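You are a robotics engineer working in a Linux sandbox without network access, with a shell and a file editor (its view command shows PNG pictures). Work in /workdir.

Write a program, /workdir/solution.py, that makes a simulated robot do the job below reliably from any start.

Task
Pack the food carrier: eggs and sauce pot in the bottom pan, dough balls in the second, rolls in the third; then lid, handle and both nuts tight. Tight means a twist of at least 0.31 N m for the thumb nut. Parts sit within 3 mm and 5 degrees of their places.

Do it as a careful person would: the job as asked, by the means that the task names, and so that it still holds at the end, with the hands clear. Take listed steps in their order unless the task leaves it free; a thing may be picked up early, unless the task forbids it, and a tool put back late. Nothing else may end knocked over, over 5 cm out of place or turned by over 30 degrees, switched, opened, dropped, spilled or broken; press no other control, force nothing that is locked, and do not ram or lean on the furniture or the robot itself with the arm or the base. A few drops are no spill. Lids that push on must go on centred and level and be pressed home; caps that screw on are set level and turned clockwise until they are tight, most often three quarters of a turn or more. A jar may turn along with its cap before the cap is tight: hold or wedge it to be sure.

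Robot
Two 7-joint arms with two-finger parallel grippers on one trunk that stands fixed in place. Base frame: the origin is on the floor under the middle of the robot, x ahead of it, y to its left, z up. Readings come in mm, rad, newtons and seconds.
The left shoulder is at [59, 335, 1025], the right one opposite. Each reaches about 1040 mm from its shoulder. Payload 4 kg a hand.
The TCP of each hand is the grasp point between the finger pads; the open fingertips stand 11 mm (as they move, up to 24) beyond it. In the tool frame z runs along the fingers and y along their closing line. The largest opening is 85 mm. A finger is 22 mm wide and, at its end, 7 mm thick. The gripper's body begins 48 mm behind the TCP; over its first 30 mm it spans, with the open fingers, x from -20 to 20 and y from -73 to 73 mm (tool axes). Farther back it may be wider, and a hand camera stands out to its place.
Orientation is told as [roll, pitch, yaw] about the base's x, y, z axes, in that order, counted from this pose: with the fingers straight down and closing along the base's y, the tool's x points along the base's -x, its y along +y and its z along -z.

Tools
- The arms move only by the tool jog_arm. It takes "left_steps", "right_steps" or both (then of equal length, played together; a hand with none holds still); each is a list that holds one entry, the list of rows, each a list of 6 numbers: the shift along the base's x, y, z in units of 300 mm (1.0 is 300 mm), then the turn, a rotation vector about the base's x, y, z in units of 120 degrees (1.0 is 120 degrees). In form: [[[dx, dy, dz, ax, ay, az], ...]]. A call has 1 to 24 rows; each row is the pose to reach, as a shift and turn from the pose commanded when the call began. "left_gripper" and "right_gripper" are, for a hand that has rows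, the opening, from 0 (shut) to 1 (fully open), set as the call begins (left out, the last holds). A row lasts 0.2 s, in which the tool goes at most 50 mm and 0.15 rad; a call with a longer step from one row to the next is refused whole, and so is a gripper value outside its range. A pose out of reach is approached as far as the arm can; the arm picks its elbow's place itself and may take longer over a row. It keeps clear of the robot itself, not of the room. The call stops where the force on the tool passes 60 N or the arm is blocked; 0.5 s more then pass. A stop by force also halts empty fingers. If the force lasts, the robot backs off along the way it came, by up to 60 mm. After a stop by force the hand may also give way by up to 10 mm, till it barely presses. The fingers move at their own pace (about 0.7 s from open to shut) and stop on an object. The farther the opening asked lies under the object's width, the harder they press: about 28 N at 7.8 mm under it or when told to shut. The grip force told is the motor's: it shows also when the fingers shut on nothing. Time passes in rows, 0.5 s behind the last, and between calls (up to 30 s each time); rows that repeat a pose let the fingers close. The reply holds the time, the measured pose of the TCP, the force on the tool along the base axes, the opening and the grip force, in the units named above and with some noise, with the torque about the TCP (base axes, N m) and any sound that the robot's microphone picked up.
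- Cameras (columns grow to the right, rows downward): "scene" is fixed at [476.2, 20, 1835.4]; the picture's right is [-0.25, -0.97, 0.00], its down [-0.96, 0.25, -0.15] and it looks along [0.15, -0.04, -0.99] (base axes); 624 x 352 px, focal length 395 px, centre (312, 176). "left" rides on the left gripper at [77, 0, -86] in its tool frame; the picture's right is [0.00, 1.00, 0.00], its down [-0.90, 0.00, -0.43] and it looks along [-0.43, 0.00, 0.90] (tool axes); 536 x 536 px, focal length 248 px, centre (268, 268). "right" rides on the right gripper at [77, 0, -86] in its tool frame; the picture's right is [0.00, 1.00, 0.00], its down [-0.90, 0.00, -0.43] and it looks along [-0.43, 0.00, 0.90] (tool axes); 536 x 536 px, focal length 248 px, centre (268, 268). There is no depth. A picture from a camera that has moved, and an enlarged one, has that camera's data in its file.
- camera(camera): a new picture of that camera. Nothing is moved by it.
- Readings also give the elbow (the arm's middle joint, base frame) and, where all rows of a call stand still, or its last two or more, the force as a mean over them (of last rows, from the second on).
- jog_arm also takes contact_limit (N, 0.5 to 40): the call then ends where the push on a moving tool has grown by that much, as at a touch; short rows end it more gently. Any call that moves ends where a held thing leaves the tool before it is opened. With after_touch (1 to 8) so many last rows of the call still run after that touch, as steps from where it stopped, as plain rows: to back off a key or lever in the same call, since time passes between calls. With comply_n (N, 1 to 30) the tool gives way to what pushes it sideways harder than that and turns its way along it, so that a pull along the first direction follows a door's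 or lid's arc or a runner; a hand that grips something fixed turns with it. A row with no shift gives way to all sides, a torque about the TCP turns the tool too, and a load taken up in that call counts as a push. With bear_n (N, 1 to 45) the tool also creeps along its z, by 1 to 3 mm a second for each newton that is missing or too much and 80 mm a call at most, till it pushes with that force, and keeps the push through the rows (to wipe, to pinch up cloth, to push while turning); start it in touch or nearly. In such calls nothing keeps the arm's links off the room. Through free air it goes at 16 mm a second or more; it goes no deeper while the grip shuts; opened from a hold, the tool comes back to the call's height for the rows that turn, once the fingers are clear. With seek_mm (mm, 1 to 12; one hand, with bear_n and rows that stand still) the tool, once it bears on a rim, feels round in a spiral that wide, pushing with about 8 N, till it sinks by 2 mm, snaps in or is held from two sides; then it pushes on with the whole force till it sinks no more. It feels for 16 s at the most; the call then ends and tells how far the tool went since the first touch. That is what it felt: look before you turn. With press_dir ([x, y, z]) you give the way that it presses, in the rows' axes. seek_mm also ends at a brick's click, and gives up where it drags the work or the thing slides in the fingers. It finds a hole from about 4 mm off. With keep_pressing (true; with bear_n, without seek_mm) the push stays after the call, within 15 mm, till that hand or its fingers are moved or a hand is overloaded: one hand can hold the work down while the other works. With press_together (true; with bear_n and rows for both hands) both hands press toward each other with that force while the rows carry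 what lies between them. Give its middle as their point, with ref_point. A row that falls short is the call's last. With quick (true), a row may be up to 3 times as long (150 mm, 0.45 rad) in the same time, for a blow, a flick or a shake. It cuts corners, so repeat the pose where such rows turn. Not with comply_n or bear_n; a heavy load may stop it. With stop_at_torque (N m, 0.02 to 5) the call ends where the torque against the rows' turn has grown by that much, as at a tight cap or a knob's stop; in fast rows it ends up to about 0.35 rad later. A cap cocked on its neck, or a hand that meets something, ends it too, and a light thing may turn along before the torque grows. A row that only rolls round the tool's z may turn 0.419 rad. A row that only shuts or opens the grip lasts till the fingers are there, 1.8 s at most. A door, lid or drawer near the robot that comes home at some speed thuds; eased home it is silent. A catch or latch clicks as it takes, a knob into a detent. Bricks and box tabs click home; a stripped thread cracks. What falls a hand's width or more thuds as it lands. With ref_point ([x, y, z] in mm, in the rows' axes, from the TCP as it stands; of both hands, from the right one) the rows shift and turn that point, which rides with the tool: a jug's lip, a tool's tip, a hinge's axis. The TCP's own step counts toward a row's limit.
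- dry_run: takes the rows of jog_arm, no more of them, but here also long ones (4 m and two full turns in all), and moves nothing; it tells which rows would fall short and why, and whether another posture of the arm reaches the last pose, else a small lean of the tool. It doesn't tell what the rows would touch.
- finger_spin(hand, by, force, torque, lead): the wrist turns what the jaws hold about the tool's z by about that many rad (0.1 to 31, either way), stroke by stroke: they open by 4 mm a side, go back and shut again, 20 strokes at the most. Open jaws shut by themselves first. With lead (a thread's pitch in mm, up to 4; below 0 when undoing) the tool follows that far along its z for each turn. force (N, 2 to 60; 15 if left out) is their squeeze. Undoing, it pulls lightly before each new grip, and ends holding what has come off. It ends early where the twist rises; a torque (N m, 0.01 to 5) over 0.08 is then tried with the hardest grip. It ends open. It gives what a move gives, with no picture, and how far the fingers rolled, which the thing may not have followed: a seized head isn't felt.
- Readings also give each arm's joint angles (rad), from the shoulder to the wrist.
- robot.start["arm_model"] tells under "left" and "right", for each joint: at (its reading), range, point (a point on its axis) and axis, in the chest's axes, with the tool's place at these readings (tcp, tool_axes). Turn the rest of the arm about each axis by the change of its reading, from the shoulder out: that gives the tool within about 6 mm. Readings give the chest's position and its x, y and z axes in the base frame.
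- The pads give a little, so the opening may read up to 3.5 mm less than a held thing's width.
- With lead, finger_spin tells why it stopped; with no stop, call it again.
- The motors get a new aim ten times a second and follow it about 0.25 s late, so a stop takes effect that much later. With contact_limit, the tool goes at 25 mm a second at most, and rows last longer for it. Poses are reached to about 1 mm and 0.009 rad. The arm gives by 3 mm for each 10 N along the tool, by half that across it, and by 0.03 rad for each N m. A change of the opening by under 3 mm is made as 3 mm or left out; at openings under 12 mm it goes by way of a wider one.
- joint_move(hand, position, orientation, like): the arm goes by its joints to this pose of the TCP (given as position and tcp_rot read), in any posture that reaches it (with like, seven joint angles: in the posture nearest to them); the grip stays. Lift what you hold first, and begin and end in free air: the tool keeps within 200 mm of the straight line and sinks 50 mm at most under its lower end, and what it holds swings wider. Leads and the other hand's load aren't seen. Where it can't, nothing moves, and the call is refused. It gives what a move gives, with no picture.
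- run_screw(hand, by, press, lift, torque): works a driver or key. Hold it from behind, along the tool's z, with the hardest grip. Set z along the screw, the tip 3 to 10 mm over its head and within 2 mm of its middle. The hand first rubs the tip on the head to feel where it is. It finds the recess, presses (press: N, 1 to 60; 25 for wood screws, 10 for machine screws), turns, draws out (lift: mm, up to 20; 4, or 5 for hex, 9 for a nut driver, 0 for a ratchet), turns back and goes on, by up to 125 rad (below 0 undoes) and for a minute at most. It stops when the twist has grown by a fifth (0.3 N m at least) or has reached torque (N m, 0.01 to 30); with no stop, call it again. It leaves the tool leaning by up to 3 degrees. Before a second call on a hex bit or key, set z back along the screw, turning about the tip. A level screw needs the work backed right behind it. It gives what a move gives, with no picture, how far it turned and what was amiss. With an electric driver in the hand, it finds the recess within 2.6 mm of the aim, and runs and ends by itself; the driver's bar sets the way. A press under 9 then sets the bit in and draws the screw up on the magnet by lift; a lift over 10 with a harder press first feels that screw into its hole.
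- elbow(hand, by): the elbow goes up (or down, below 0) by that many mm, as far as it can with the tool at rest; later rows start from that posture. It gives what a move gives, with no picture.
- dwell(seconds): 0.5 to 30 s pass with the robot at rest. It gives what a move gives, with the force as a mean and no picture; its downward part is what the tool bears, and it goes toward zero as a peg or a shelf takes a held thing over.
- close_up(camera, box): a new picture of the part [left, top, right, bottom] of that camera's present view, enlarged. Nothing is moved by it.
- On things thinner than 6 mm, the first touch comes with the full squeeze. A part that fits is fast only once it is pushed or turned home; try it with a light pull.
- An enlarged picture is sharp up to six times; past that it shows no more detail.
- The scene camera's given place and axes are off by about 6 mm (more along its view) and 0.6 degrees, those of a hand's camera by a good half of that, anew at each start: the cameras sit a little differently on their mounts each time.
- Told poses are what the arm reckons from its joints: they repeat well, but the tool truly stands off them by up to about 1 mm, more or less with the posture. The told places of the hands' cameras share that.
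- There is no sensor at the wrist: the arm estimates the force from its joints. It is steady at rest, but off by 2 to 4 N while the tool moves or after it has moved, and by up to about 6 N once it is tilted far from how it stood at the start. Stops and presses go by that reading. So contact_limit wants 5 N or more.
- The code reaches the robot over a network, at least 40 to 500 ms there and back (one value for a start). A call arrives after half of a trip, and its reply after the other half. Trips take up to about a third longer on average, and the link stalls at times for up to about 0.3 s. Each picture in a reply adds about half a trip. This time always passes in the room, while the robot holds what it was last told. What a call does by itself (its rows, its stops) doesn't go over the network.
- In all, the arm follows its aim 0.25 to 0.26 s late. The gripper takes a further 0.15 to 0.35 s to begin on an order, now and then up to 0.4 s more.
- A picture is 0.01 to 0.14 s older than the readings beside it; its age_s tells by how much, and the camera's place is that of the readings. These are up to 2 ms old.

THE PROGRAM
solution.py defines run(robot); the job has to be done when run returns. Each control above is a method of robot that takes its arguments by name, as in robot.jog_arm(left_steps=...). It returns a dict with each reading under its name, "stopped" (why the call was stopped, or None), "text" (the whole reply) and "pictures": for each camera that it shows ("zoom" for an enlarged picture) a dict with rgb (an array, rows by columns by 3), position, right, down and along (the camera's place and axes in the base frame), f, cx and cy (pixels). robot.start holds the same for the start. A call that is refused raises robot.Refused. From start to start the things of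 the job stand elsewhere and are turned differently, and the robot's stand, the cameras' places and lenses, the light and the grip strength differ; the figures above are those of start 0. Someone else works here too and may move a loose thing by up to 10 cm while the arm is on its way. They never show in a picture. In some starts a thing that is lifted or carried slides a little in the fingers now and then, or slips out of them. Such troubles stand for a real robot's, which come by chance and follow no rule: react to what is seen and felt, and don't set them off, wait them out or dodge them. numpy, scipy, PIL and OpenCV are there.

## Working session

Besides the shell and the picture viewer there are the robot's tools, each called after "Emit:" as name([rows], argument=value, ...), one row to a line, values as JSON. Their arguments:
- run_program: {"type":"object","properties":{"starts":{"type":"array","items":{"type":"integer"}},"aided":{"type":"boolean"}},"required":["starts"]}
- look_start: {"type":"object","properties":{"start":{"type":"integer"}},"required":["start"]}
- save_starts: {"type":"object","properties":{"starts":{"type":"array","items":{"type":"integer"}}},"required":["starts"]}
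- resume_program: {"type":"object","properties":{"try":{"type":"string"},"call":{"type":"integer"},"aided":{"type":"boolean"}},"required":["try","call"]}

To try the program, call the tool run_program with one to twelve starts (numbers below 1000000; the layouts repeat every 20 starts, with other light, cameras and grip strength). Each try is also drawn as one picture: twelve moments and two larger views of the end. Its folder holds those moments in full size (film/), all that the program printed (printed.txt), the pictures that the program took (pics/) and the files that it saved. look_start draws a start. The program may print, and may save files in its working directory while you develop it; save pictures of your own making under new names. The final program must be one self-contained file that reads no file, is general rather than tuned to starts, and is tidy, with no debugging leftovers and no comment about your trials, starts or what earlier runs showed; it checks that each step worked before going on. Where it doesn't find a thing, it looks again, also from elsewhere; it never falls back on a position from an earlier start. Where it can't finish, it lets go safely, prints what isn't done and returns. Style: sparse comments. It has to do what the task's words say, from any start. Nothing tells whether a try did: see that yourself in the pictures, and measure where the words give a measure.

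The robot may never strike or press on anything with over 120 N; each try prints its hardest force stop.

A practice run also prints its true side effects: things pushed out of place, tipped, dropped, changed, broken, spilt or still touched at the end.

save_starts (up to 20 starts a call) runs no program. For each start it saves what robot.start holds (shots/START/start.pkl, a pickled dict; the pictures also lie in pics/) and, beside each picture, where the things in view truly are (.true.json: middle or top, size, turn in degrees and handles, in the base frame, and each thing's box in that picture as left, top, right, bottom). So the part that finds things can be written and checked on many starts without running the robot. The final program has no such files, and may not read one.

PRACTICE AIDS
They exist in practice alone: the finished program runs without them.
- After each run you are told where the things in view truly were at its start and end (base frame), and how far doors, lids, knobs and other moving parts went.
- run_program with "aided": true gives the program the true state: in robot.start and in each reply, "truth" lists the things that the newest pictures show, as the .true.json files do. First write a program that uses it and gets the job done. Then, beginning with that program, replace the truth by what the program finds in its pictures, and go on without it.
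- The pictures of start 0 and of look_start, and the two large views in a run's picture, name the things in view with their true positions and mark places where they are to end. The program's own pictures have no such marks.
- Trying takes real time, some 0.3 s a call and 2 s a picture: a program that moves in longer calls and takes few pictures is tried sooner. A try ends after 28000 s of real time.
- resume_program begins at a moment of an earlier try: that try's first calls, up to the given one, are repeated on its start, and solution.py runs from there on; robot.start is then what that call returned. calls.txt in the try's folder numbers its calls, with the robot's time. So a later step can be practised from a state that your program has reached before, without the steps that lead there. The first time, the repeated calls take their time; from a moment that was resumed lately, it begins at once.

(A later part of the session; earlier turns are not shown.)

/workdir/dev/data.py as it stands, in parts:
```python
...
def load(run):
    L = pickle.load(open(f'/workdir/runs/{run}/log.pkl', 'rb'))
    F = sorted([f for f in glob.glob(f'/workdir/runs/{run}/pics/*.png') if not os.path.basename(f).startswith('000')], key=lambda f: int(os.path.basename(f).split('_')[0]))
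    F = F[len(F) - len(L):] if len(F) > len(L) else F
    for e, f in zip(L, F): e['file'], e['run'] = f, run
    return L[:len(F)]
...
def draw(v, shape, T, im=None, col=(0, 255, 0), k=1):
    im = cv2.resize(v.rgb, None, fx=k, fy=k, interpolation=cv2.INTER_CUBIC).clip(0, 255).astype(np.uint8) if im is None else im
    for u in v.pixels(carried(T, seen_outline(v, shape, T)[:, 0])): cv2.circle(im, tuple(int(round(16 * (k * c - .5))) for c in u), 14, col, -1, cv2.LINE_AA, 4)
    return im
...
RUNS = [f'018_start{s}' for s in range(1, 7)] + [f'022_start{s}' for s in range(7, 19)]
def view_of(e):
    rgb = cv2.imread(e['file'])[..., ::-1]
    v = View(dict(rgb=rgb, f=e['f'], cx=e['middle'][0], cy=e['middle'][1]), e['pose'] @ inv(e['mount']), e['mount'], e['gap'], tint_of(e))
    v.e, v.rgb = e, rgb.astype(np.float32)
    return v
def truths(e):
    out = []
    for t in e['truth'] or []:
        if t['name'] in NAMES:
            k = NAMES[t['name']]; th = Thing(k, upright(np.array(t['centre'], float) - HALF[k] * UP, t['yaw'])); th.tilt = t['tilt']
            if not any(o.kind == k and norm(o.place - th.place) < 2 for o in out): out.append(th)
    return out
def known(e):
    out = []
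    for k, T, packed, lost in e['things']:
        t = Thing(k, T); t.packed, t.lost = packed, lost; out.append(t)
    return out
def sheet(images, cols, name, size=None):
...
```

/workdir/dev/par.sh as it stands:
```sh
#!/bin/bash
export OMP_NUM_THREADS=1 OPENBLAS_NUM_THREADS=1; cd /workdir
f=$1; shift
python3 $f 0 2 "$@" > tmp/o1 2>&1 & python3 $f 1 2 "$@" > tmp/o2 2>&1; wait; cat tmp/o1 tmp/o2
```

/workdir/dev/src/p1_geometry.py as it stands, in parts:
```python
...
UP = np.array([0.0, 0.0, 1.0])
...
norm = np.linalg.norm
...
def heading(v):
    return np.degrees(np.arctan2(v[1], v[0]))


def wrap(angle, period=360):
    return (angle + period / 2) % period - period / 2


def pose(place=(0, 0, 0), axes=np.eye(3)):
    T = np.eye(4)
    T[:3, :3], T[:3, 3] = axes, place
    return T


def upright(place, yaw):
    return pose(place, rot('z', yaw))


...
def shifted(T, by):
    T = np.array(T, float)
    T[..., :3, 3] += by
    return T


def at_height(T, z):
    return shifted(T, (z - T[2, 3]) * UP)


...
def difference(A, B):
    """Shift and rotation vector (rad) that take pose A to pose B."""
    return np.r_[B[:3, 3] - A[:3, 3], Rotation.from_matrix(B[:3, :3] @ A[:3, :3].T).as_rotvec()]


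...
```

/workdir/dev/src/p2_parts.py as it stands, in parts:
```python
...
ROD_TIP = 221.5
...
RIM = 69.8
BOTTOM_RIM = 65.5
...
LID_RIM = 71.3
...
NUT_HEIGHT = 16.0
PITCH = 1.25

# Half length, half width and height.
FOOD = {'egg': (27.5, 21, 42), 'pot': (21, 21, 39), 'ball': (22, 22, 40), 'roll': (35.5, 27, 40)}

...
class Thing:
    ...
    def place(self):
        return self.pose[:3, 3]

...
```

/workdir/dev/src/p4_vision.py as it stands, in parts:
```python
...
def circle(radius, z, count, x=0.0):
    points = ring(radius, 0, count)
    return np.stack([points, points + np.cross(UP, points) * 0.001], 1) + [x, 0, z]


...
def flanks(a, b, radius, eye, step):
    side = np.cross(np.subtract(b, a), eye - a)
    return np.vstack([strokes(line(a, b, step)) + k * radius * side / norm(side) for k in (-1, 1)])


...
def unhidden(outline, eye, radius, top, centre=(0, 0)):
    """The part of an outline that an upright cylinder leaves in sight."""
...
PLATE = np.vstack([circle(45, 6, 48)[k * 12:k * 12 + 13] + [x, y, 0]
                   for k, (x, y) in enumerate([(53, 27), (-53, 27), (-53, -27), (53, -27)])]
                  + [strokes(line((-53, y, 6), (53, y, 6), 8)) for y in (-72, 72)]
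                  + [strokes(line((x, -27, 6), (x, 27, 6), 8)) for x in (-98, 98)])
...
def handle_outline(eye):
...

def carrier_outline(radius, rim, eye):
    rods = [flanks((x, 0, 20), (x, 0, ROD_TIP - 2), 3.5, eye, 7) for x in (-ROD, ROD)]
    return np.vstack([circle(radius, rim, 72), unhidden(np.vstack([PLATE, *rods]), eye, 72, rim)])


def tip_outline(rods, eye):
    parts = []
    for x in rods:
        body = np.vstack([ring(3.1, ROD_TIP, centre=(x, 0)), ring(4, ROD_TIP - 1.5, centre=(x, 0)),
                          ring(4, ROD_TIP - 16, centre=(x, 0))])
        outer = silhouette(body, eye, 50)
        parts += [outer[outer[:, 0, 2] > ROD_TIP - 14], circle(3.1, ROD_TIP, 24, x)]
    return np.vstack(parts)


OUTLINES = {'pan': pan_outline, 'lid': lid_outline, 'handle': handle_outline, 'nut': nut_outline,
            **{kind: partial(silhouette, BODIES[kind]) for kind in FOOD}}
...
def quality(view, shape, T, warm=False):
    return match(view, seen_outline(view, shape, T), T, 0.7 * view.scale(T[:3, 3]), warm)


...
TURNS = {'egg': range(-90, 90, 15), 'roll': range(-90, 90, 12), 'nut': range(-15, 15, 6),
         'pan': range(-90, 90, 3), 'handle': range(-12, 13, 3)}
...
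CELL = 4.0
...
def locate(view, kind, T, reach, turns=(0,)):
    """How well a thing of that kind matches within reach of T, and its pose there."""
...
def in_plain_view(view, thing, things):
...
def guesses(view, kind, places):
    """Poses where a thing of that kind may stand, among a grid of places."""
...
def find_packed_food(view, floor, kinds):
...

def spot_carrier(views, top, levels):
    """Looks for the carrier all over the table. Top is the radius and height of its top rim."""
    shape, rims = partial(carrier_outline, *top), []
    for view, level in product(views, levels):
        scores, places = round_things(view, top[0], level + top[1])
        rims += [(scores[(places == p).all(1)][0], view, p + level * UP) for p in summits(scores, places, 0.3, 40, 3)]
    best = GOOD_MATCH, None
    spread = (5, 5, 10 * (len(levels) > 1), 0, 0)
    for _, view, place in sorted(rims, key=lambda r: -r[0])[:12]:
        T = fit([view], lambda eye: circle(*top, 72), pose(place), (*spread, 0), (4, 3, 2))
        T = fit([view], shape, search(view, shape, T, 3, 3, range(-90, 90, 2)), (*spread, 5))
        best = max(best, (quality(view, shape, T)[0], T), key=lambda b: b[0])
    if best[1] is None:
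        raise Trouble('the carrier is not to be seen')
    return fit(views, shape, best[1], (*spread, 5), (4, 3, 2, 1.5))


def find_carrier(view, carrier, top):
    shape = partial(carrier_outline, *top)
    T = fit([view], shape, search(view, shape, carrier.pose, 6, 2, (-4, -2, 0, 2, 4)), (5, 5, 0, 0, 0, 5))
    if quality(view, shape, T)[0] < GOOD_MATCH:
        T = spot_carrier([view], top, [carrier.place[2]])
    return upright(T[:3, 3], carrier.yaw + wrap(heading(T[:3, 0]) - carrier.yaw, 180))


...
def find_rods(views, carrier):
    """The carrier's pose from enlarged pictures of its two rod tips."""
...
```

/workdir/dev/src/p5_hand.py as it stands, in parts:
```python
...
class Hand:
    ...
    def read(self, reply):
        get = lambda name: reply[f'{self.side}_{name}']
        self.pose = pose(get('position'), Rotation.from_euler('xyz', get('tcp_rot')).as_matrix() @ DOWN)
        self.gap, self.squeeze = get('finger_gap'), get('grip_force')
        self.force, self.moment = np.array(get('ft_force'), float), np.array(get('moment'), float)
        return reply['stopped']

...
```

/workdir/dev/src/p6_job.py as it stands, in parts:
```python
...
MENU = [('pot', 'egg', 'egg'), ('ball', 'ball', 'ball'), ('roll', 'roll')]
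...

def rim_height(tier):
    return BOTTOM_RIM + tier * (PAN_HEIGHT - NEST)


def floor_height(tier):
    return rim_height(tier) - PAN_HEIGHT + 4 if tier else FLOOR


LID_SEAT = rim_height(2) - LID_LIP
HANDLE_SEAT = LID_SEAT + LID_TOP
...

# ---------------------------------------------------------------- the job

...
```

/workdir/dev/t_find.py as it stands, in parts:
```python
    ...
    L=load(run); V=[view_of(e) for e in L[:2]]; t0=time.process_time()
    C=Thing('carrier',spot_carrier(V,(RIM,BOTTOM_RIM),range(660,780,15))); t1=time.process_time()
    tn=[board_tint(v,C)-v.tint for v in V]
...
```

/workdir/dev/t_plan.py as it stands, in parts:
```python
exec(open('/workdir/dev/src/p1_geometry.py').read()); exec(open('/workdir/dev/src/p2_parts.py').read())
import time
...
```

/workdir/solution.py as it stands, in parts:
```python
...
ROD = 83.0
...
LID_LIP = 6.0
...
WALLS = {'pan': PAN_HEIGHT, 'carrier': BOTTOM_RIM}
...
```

```bash
cd /workdir; cat > dev/t_refit.py <<'E'
exec(open('/workdir/dev/data.py').read())
import collections
def err(t,T):
    d=difference(t.pose,T); per={'nut':30,'pot':1e-3,'ball':1e-3,'lid':1e-3}.get(t.kind,180)
    return np.r_[d[:2],wrap(heading(T[:3,0])-t.yaw,per)]
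R=[]
np.random.seed(1)
for run in RUNS[int(sys.argv[1])::int(sys.argv[2])]:
    L=load(run); first=truths(dict(truth=L[0]['truth']+L[1]['truth']))
    for e in L:
        if e['zoom'] or e['load'] or ('pick' not in e['tag'] and np.random.rand()<.7): continue
        v=view_of(e); TR=truths(e); K=known(e) or first
        for t in TR:
            if t.kind!='carrier' and t.place[2]<733:
                t.pose=at_height(t.pose,728)
                near=norm((t.place-e['tool'][:3,3])[:2])<(75 if t.kind=='pan' else 25) and 'pick' in e['tag']
                plain=in_plain_view(v,t,[o for o in TR if o.kind in WALLS])
                if plain or near:
                    T0=shifted(t.pose,np.r_[np.random.uniform(-3,3,2),0])@upright((0,0,0),np.random.uniform(-1,1))
                    s,T=locate(v,t.kind,T0,6,TURNS['nut'] if t.kind=='nut' else (0,))
                    R.append(('near' if near else 'far',t.kind,s,err(t,T),run,e['n'],plain))
        for t in first:
            if t.kind!='carrier' and not any(norm((o.place-t.place)[:2])<12 for o in TR):
                t.pose=at_height(t.pose,728)
                if in_plain_view(v,t,[o for o in TR if o.kind in WALLS]):
                    R.append(('gone',t.kind,locate(v,t.kind,t.pose,6)[0],np.zeros(3),run,e['n'],True))
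pickle.dump(R,open(f'/workdir/tmp/r{sys.argv[1]}.pkl','wb'))
E
cat > dev/t_refit2.py <<'E'
import pickle,numpy as np
np.set_printoptions(suppress=True,precision=2,linewidth=200)
R=sum([pickle.load(open(f'/workdir/tmp/r{i}.pkl','rb')) for i in (0,1)],[])
for c in ('near','far','gone'):
    for k in sorted({r[1] for r in R}):
        S=[r for r in R if r[:2]==(c,k)]
        if not S: continue
        s=np.array([r[2] for r in S]); e=np.array([r[3] for r in S])
        bad=[(r[4],r[5],round(r[2],2)) for r in S if (r[2]>.45 if c=='gone' else r[2]<.55)][:4]
        print(c,k,len(S),'plain',sum(r[6] for r in S),'score',np.percentile(s,[0,5,50,100]),*(['mean',e.mean(0),'sd',e.std(0),'max',abs(e).max(0)] if c!='gone' else []),bad or '')
E
time dev/par.sh dev/t_refit.py; python3 dev/t_refit2.py | sed 's/np.float64//g'
```

```text
near ball 32 plain 32 score [0.61 0.8  0.94 0.97] mean [0.76 0.17 0.  ] sd [0.6  0.43 0.  ] max [1.61 1.05 0.  ] 
near egg 22 plain 22 score [0.81 0.83 0.88 0.94] mean [-0.01  1.83 -1.8 ] sd [0.18 0.55 1.29] max [0.35 2.84 4.39] 
near handle 10 plain 10 score [0.89 0.89 0.91 0.92] mean [ 0.65 -0.83  0.4 ] sd [0.46 0.61 0.24] max [1.37 2.11 0.77] 
near lid 8 plain 8 score [0.77 0.77 0.8  0.83] mean [ 0.51 -0.71 -0.  ] sd [0.29 0.45 0.  ] max [0.96 1.53 0.  ] 
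near nut 18 plain 18 score [0.92 0.92 0.94 0.95] mean [ 0.94 -0.18 -6.54] sd [ 0.52  0.62 13.23] max [ 2.    1.58 14.98] 
near pan 20 plain 20 score [0.83 0.83 0.88 0.91] mean [1.05 0.71 0.04] sd [0.71 0.71 0.45] max [2.28 1.66 1.  ] 
near pot 12 plain 12 score [1. 1. 1. 1.] mean [ 0.77 -0.37  0.  ] sd [0.29 0.27 0.  ] max [1.28 0.74 0.  ] 
near roll 20 plain 20 score [0.68 0.77 0.87 0.93] mean [ 0.32 -0.67  0.6 ] sd [0.54 0.43 1.77] max [1.12 1.51 5.91] 
far ball 202 plain 202 score [0.67 0.75 0.96 0.99] mean [-1.36 -0.83 -0.  ] sd [1.7  2.03 0.  ] max [4.67 6.08 0.  ] 
far egg 87 plain 87 score [0.53 0.74 0.88 0.95] mean [ 0.2   0.99 -2.87] sd [1.03 1.14 3.47] max [2.21 4.33 9.96] [('022_start16', 41, (0.53))]
far handle 57 plain 57 score [0.76 0.79 0.86 0.92] mean [ 0.51 -0.89  0.09] sd [0.7  0.88 0.21] max [1.67 2.36 0.48] 
far lid 107 plain 107 score [0.72 0.75 0.86 0.92] mean [ 0.71 -0.6  -0.  ] sd [1.02 0.71 0.  ] max [2.97 3.75 0.  ] 
far nut 129 plain 129 score [0.84 0.9  0.92 0.97] mean [ 0.72 -0.28  0.13] sd [ 0.92  0.89 11.6 ] max [ 3.27  3.   14.97] 
far pan 76 plain 76 score [0.64 0.71 0.82 0.88] mean [ 0.08 -0.44 -0.06] sd [1.25 1.2  0.46] max [3.7  3.78 1.24] 
far pot 36 plain 36 score [0.96 0.99 1.   1.  ] mean [ 0.42 -0.12 -0.  ] sd [0.94 0.89 0.  ] max [2.37 2.74 0.  ] 
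far roll 109 plain 109 score [0.53 0.62 0.87 0.97] mean [ 0.78 -1.3   0.46] sd [1.18 1.01 1.69] max [4.96 4.43 4.3 ] [('022_start15', 35, (0.54)), ('022_start16', 35, (0.54)), ('022_start18', 35, (0.53))]
gone ball 45 plain 45 score [0. 0. 0. 0.] 
gone egg 38 plain 38 score [0. 0. 0. 0.] 
gone lid 9 plain 9 score [0.06 0.06 0.09 0.12] 
gone nut 11 plain 11 score [0.04 0.04 0.04 0.08] 
gone pan 44 plain 44 score [0.   0.01 0.06 0.18] 
gone pot 6 plain 6 score [0. 0. 0. 0.] 
gone roll 13 plain 13 score [0.   0.   0.   0.38] 
real	0m58.751s
user	1m0.194s
sys	0m5.585s
```

```bash
cd /workdir; cat > dev/t_carrier.py <<'E'
exec(open('/workdir/dev/data.py').read())
def top_of(e):
    K=known(e); tier=sum(t.kind=='pan' and t.packed for t in K)
    return (LID_RIM,LID_SEAT+LID_LIP+1) if any(t.kind=='lid' and t.packed for t in K) else (RIM,rim_height(tier)),tier
def d4(A,B): d=difference(A,B); return np.r_[d[:3],d[5]*57.3]
for run in RUNS[int(sys.argv[1])::int(sys.argv[2])]:
    L=load(run); A=[];B=[];S=[]; food=[]; Q=[]
    for i,e in enumerate(L):
        tag=e['tag'].split('/')[-1]
        if not e['zoom'] and tag in ('pack','look_into_pan','measure_carrier','check_seat'):
            v=view_of(e); top,tier=top_of(e); C=[t for t in known(e) if t.kind=='carrier'][0]
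            tr=[t for t in truths(e) if t.kind=='carrier']
            if tr: C.pose=upright([*tr[0].place[:2],728],C.yaw+wrap(tr[0].yaw-C.yaw,180))
            T0=C.pose; C.pose=T0@upright((2,-3,0),2)
            T=find_carrier(v,C,top); A.append(d4(T0,T)); S.append(quality(v,partial(carrier_outline,*top),T)[0]); C.pose=T
            if tag=='measure_carrier':
                V=[view_of(f) for f in L[i+1:i+3]]; T=find_rods(V,C); B.append(d4(T0,T)); Q.append(min(quality(w,partial(tip_outline,[x]),T)[0] for w,x in zip(V,(-ROD,ROD))))
            if tag=='look_into_pan':
                w=view_of(L[i+1]); fl=C.pose@pose(floor_height(tier)*UP)
                F=find_packed_food(w,fl,MENU[tier]); TR=[t for t in truths(L[i+1]) if t.kind in MENU[tier] and norm((t.place-C.place)[:2])<68]
                for t in TR:
                    m=[f for f in F if f.kind==t.kind and norm((f.place-t.place)[:2])<10]
                    if m: food.append(f'{t.kind[0]}{norm((m[0].place-t.place)[:2]):.1f}'); F.remove(m[0])
                    else: food.append(f'MISS{e["n"]}{t.kind}')
                food+=[f'FALSE{e["n"]}{f.kind}' for f in F]
    A,B=np.array(A),np.array(B)
    print(run,'carrier',A.mean(0),'max',abs(A).max(0),'score %.2f'%min(S),'rods',*B,'q %.2f'%min(Q),' '.join(food))
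E
time dev/par.sh dev/t_carrier.py
```

```text
018_start1 carrier [ 0.06 -0.19  0.   -0.23] max [1.35 1.74 0.   1.58] score 0.56 rods [ 0.43 -0.83 -0.74 -0.06] [ 0.55 -0.88 -0.82 -0.07] q 0.53 p0.2 e0.7 p0.1 e0.3 e0.8 p0.4 b2.4 b2.3 b4.8 b2.7 b5.0 b1.5 r0.6
Traceback (most recent call last):
  File "/workdir/dev/t_carrier.py", line 27, in <module>
    print(run,'carrier',A.mean(0),'max',abs(A).max(0),'score %.2f'%min(S),'rods',*B,'q %.2f'%min(Q),' '.join(food))
                                                                                             ~~~^^^
ValueError: min() iterable argument is empty
018_start2 carrier [0.16 0.22 0.   0.51] max [ 1.33  2.06  0.   78.91] score 0.52 rods [ 0.81  0.32 -0.4   0.18] [ 0.49  0.46 -0.34  0.18] [ 0.23 -0.29 -0.74  0.03] [ 0.42  0.53 -0.37  0.25] [ 0.87  3.07  0.1  34.92] [-2.42 -2.96  0.   58.13] q 0.00 p1.1 e1.3 p1.1 e0.9 MISS57egg p1.0 b0.9 b0.7 MISS136ball b0.8 MISS154ball b1.8 r0.7 r0.6 r0.5
018_start4 carrier [ 0.71 -0.24  0.   -1.46] max [ 1.71  2.41  0.   87.8 ] score 0.50 rods [ 0.21 -1.91 -0.29  0.02] [ 0.27 -1.74 -0.28 -0.02] [ 0.75 -0.56 -0.65 -0.06] [ 0.27 -1.7  -0.14  0.01] [ 2.02 -1.73  1.78  7.86] [ 1.72 -1.15  0.41 -6.84] q 0.12 p1.5 e1.2 p1.3 e1.7 e1.6 p1.2 b0.8 b1.1 b0.6 b1.0 b1.1 b0.4 r1.0 r2.2 r1.1
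018_start6 carrier [ 0.51  0.09  0.   -0.63] max [ 2.34  1.51  0.   82.63] score 0.51 rods [ 1.34 -0.24 -0.3  -0.01] [ 1.45 -0.17 -0.48  0.02] [ 0.44  0.4  -0.86 -0.04] [ 1.54 -0.33 -0.74 -0.  ] [-0.13  0.47 -1.7   4.42] [-3.08 -3.49  0.   61.92] q 0.00 p0.9 e1.7 p1.3 e1.5 e1.9 p1.0 b0.7 b0.6 b3.2 b0.5 b3.5 b1.4 r0.9 MISS252roll r0.8
022_start8 carrier [ 0.48  0.51  0.   -0.05] max [0.74 0.64 0.   0.07] score 0.74 rods [ 0.76  0.14 -0.95  0.02] [ 0.3  -0.31 -1.52  0.02] q 0.55 
022_start10 carrier [ 0.51  0.82  0.   -0.05] max [0.64 1.09 0.   0.12] score 0.73 rods [ 0.18  0.05 -1.25  0.05] [ 0.22  0.18 -0.46  0.13] q 0.69 
022_start12 carrier [ 0.34  0.12  0.   -0.22] max [0.52 0.69 0.   0.23] score 0.70 rods [ 0.24 -0.64 -0.9  -0.26] [ 0.19 -0.05 -0.77 -0.17] q 0.51 
022_start14 carrier [ 0.52  0.97  0.   -0.15] max [0.62 1.15 0.   0.21] score 0.73 rods [ 0.54  0.07 -1.   -0.02] [ 0.48  0.15 -0.43  0.05] q 0.55 
022_start16 carrier [ 0.3   0.8   0.   -0.32] max [0.36 0.9  0.   0.38] score 0.75 rods [ 0.49 -0.4  -1.43 -0.08] [ 0.2  -0.05 -0.89 -0.02] q 0.73 
022_start18 carrier [ 1.01 -0.28  0.    0.03] max [1.45 0.55 0.   0.04] score 0.73 rods [ 0.32 -0.39 -1.15  0.08] [ 1.01 -0.7  -1.21  0.03] q 0.50 
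real	0m51.575s
user	0m35.731s
sys	0m1.123s
```

```bash
cd /workdir; python3 - <<'E'
s=open('dev/src/p4_vision.py').read()
a=s.index('def carrier_outline'); b=s.index('def tip_outline')
s=s[:a]+'''def top_rim(stage):
    """Radius and height of the carrier's top rim, with so many of pans, lid and handle on it."""
    return (RIM, rim_height(stage)) if stage < 3 else (LID_RIM, LID_SEAT + LID_LIP + 1)


def carrier_outline(stage, eye):
    radius, rim = top_rim(stage)
    if stage == 4:
        lid = circle(radius, rim, 72)
        return np.vstack([lid[abs(lid[:, 0, 1]) > 25], handle_outline(eye - HANDLE_SEAT * UP) + HANDLE_SEAT * UP])
    rods = [flanks((x, 0, max(20, rim - 10)), (x, 0, ROD_TIP - 2), 3.6, eye, 4) for x in (-ROD, ROD)]
    return np.vstack([circle(radius, rim, 72), unhidden(np.vstack([PLATE, *rods]), eye, 72, rim)])


'''+s[b:]
s=s.replace('''def spot_carrier(views, top, levels):
    """Looks for the carrier all over the table. Top is the radius and height of its top rim."""
    shape, rims = partial(carrier_outline, *top), []''','''def spot_carrier(views, stage, levels):
    """Looks for the carrier all over the table."""
    shape, top, rims = partial(carrier_outline, stage), top_rim(stage), []''')
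s=s.replace('''def find_carrier(view, carrier, top):
    shape = partial(carrier_outline, *top)''','''def find_carrier(view, carrier, stage):
    shape = partial(carrier_outline, stage)''').replace("spot_carrier([view], top,","spot_carrier([view], stage,")
open('dev/src/p4_vision.py','w').write(s)
# move heights to the parts file
j=open('dev/src/p6_job.py').read()
a=j.index('def rim_height'); b=j.index('# ---------------------------------------------------------------- the job')
blk=j[a:b]; j=j[:a]+j[b:]
open('dev/src/p6_job.py','w').write(j)
p=open('dev/src/p2_parts.py').read()
p=p.replace("PITCH = 1.25\n\n","PITCH = 1.25\n\n\n"+blk.rstrip()+"\n\n")
open('dev/src/p2_parts.py','w').write(p)
t=open('dev/t_carrier.py').read()
t=t.replace("return (LID_RIM,LID_SEAT+LID_LIP+1) if any(t.kind=='lid' and t.packed for t in K) else (RIM,rim_height(tier)),tier","return sum(t.kind in ('pan','lid','handle') and t.packed for t in K),tier").replace("carrier_outline,*top","carrier_outline,top").replace("min(Q)","min(Q+[1])")
t=t.replace("C.pose=T\n","C.pose=T\n            if S[-1]<.6 or abs(A[-1]).max()>2.5: print('  low',e['n'],tag,top,round(S[-1],2),A[-1])\n",1)
open('dev/t_carrier.py','w').write(t)
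t=open('dev/t_find.py').read().replace("(RIM,BOTTOM_RIM)","0"); open('dev/t_find.py','w').write(t)
E
sed -i 's/for run in RUNS\[/for run in RUNS[:6][/' dev/t_carrier.py; dev/par.sh dev/t_carrier.py
cat > tmp/a.py <<'E'
exec(open('/workdir/dev/data.py').read())
ims=[]
for run,n in (('018_start2',58),('018_start2',137),('018_start2',155),('018_start6',253),('018_start1',0),('018_start6',1)):
    L=load(run); e=[e for e in L if e['n']==n][0] if n>5 else [e for e in L if 'look_into' in e['tag'] and e['zoom']][5]
    v=view_of(e); K=known(e); tier=sum(t.kind=='pan' and t.packed for t in K); C=[t for t in K if t.kind=='carrier'][0]
    fl=C.pose@pose(floor_height(tier)*UP); im=None
    span = np.arange(-68, 69, CELL); places = np.stack(np.meshgrid(span, span, [0.0]), -1)[:, :, 0] + fl[:3, 3]
    for kind in set(MENU[tier]):
        for T in guesses(v,kind,places):
            s,T2=locate(v,kind,T,9,TURNS.get(kind,(0,))); print(run,n,kind,T[:3,3]-fl[:3,3],T2[:3,3]-fl[:3,3],round(s,2),quality(v,OUTLINES[kind],T2,True)[0].round(2))
            im=draw(v,OUTLINES[kind],T2,im)
    print('  truth',[(t.kind,t.place-fl[:3,3]) for t in truths(e) if t.kind in MENU[tier] and norm(t.place-fl[:3,3])<70])
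    ims.append(im)
sheet(ims,3,'a.png')
E
python3 tmp/a.py
```

```text
018_start1 carrier [ 0.11 -0.24  0.   -0.21] max [1.41 1.64 0.   1.82] score 0.65 rods [ 0.42 -0.83 -0.74 -0.06] [ 0.54 -0.88 -0.82 -0.07] q 0.53 p0.2 e0.8 p0.1 e0.9 e0.8 p0.4 b2.4 b2.3 b4.8 b2.7 b5.0 b1.5 r0.7
018_start3 carrier [ 0.28 -0.16  0.   -0.24] max [0.73 0.72 0.   0.88] score 0.71 rods q 1.00 p0.6 e0.9 p0.7
018_start5 carrier [ 0.9   0.09  0.   -0.02] max [2.12 1.21 0.   1.3 ] score 0.62 rods [ 0.85 -0.44 -0.68 -0.1 ] [ 0.76 -0.36 -0.87 -0.13] [ 0.72 -0.51 -0.47  0.01] [ 0.77 -0.21 -0.83 -0.1 ] [ 0.96 -0.27 -0.62 -0.1 ] [ 1.07 -0.66  0.01  0.05] [ 0.74 -0.49  0.15  0.03] q 0.47 p0.9 e0.6 p1.1 e0.8 e1.0 p1.0 b2.0 b1.7 b4.0 b1.9 b4.7 b0.5 r2.6 r1.1 r3.1
018_start2 carrier [ 0.22  0.08  0.   -0.06] max [1.29 2.06 0.   0.93] score 0.64 rods [ 0.81  0.32 -0.4   0.18] [ 0.49  0.46 -0.34  0.18] [ 0.23 -0.29 -0.74  0.03] [ 0.41  0.53 -0.37  0.25] [ 0.55  0.4  -0.18  0.2 ] [ 0.67  0.18 -0.84 -0.14] q 0.56 p1.1 e1.3 p1.1 e0.9 e1.4 p1.0 b0.9 b0.8 MISS136ball b0.8 MISS154ball b1.8 r0.7 r0.6 r0.5
  low 424 measure_carrier 4 0.58 [-0.55  0.78  0.   -0.11]
018_start4 carrier [ 0.42 -0.46  0.   -0.11] max [1.13 2.45 0.   1.01] score 0.58 rods [ 0.21 -1.91 -0.29  0.02] [ 0.27 -1.74 -0.28 -0.02] [ 0.75 -0.56 -0.65 -0.06] [ 0.27 -1.7  -0.14  0.01] [ 0.52 -1.57 -0.19 -0.  ] [ 0.22  0.12 -0.13 -0.37] q 0.39 p1.5 e2.2 p1.3 e1.7 e1.6 p1.2 b0.8 b1.1 b0.6 b1.0 b0.5 b0.4 r1.0 r2.2 r1.1
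018_start6 carrier [ 0.53 -0.14  0.   -0.06] max [1.85 1.44 0.   0.84] score 0.63 rods [ 1.34 -0.22 -0.28 -0.  ] [ 1.45 -0.17 -0.48  0.01] [ 0.44  0.4  -0.86 -0.04] [ 1.54 -0.33 -0.74 -0.  ] [ 1.49 -0.24 -0.5   0.02] [ 0.12 -0.1  -0.52  0.14] q 0.62 p0.9 e1.7 p1.3 e1.5 e1.9 p1.0 b0.7 b0.6 b3.2 b0.5 b3.5 b1.4 r0.9 r1.2 r0.8
018_start2 58 egg [ 40. -36.   0.] [ 31.52 -28.09   0.  ] 0.57 0.57
018_start2 58 egg [12. 32.  0.] [11.64 31.3   0.  ] 0.77 0.77
018_start2 58 egg [ 68. -56.   0.] [ 59.92 -47.94   0.  ] 0.18 0.18
018_start2 58 egg [ 12. -16.   0.] [ 22.52 -19.12   0.  ] 0.21 0.21
018_start2 58 egg [ 28. -68.   0.] [ 30.42 -77.44   0.  ] 0.0 0.2
018_start2 58 pot [-32. -12.   0.] [-32.14 -11.44   0.  ] 1.0 1.0
  truth [('egg', array([12. , 31. , -1.5])), ('egg', array([ 29. , -27. ,  -1.5])), ('pot', array([-33. , -12. ,  -0.3]))]
018_start2 137 ball [-28. -16.   0.] [-29.85 -15.03   0.  ] 0.92 0.92
018_start2 137 ball [ 0. 36.  0.] [ 4.94 32.69  0.  ] 0.48 0.48
  truth [('ball', array([-29. , -15. ,  -1.7])), ('ball', array([ 6. , 36. , -1.7]))]
018_start2 155 ball [-28. -16.   0.] [-29.55 -14.5    0.  ] 0.85 0.85
018_start2 155 ball [ 0. 36.  0.] [ 4.79 32.76  0.  ] 0.49 0.49
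018_start2 155 ball [ 32. -16.   0.] [ 34.02 -11.75   0.  ] 0.68 0.68
  truth [('ball', array([-29. , -15. ,  -1.7])), ('ball', array([ 6. , 36. , -1.7])), ('ball', array([ 35. , -13. ,  -1.7]))]
018_start6 253 roll [48. 20.  0.] [51.87 28.71  0.  ] 0.33 0.33
018_start6 253 roll [68. 60.  0.] [71.36 65.84  0.  ] 0.0 0.16
018_start6 253 roll [-8.  4.  0.] [-16.38  -6.56   0.  ] 0.83 0.83
  truth [('roll', array([33. , 18. ,  0.1])), ('roll', array([-17. ,  -7. ,   0.1]))]
018_start1 0 ball [-28. -16.   0.] [-26.76 -17.14   0.  ] 0.79 0.79
018_start1 0 ball [ 0. 32.  0.] [ 4.84 31.03  0.  ] 0.55 0.55
018_start1 0 ball [ 28. -12.   0.] [ 32.69 -10.5    0.  ] 0.46 0.46
  truth [('ball', array([-26. , -15. ,  -1.7])), ('ball', array([ 4. , 36. , -1.7])), ('ball', array([35. , -9. , -1.7]))]
018_start6 1 ball [-28. -16.   0.] [-27.54 -18.12   0.  ] 0.81 0.81
018_start6 1 ball [ 20. -24.   0.] [ 22.21 -19.91   0.  ] 0.61 0.61
018_start6 1 ball [ 4. 40.  0.] [10.93 34.59  0.  ] 0.57 0.57
  truth [('ball', array([-27. , -18. ,  -1.7])), ('ball', array([11. , 38. , -1.7])), ('ball', array([ 23. , -20. ,  -1.7]))]
```

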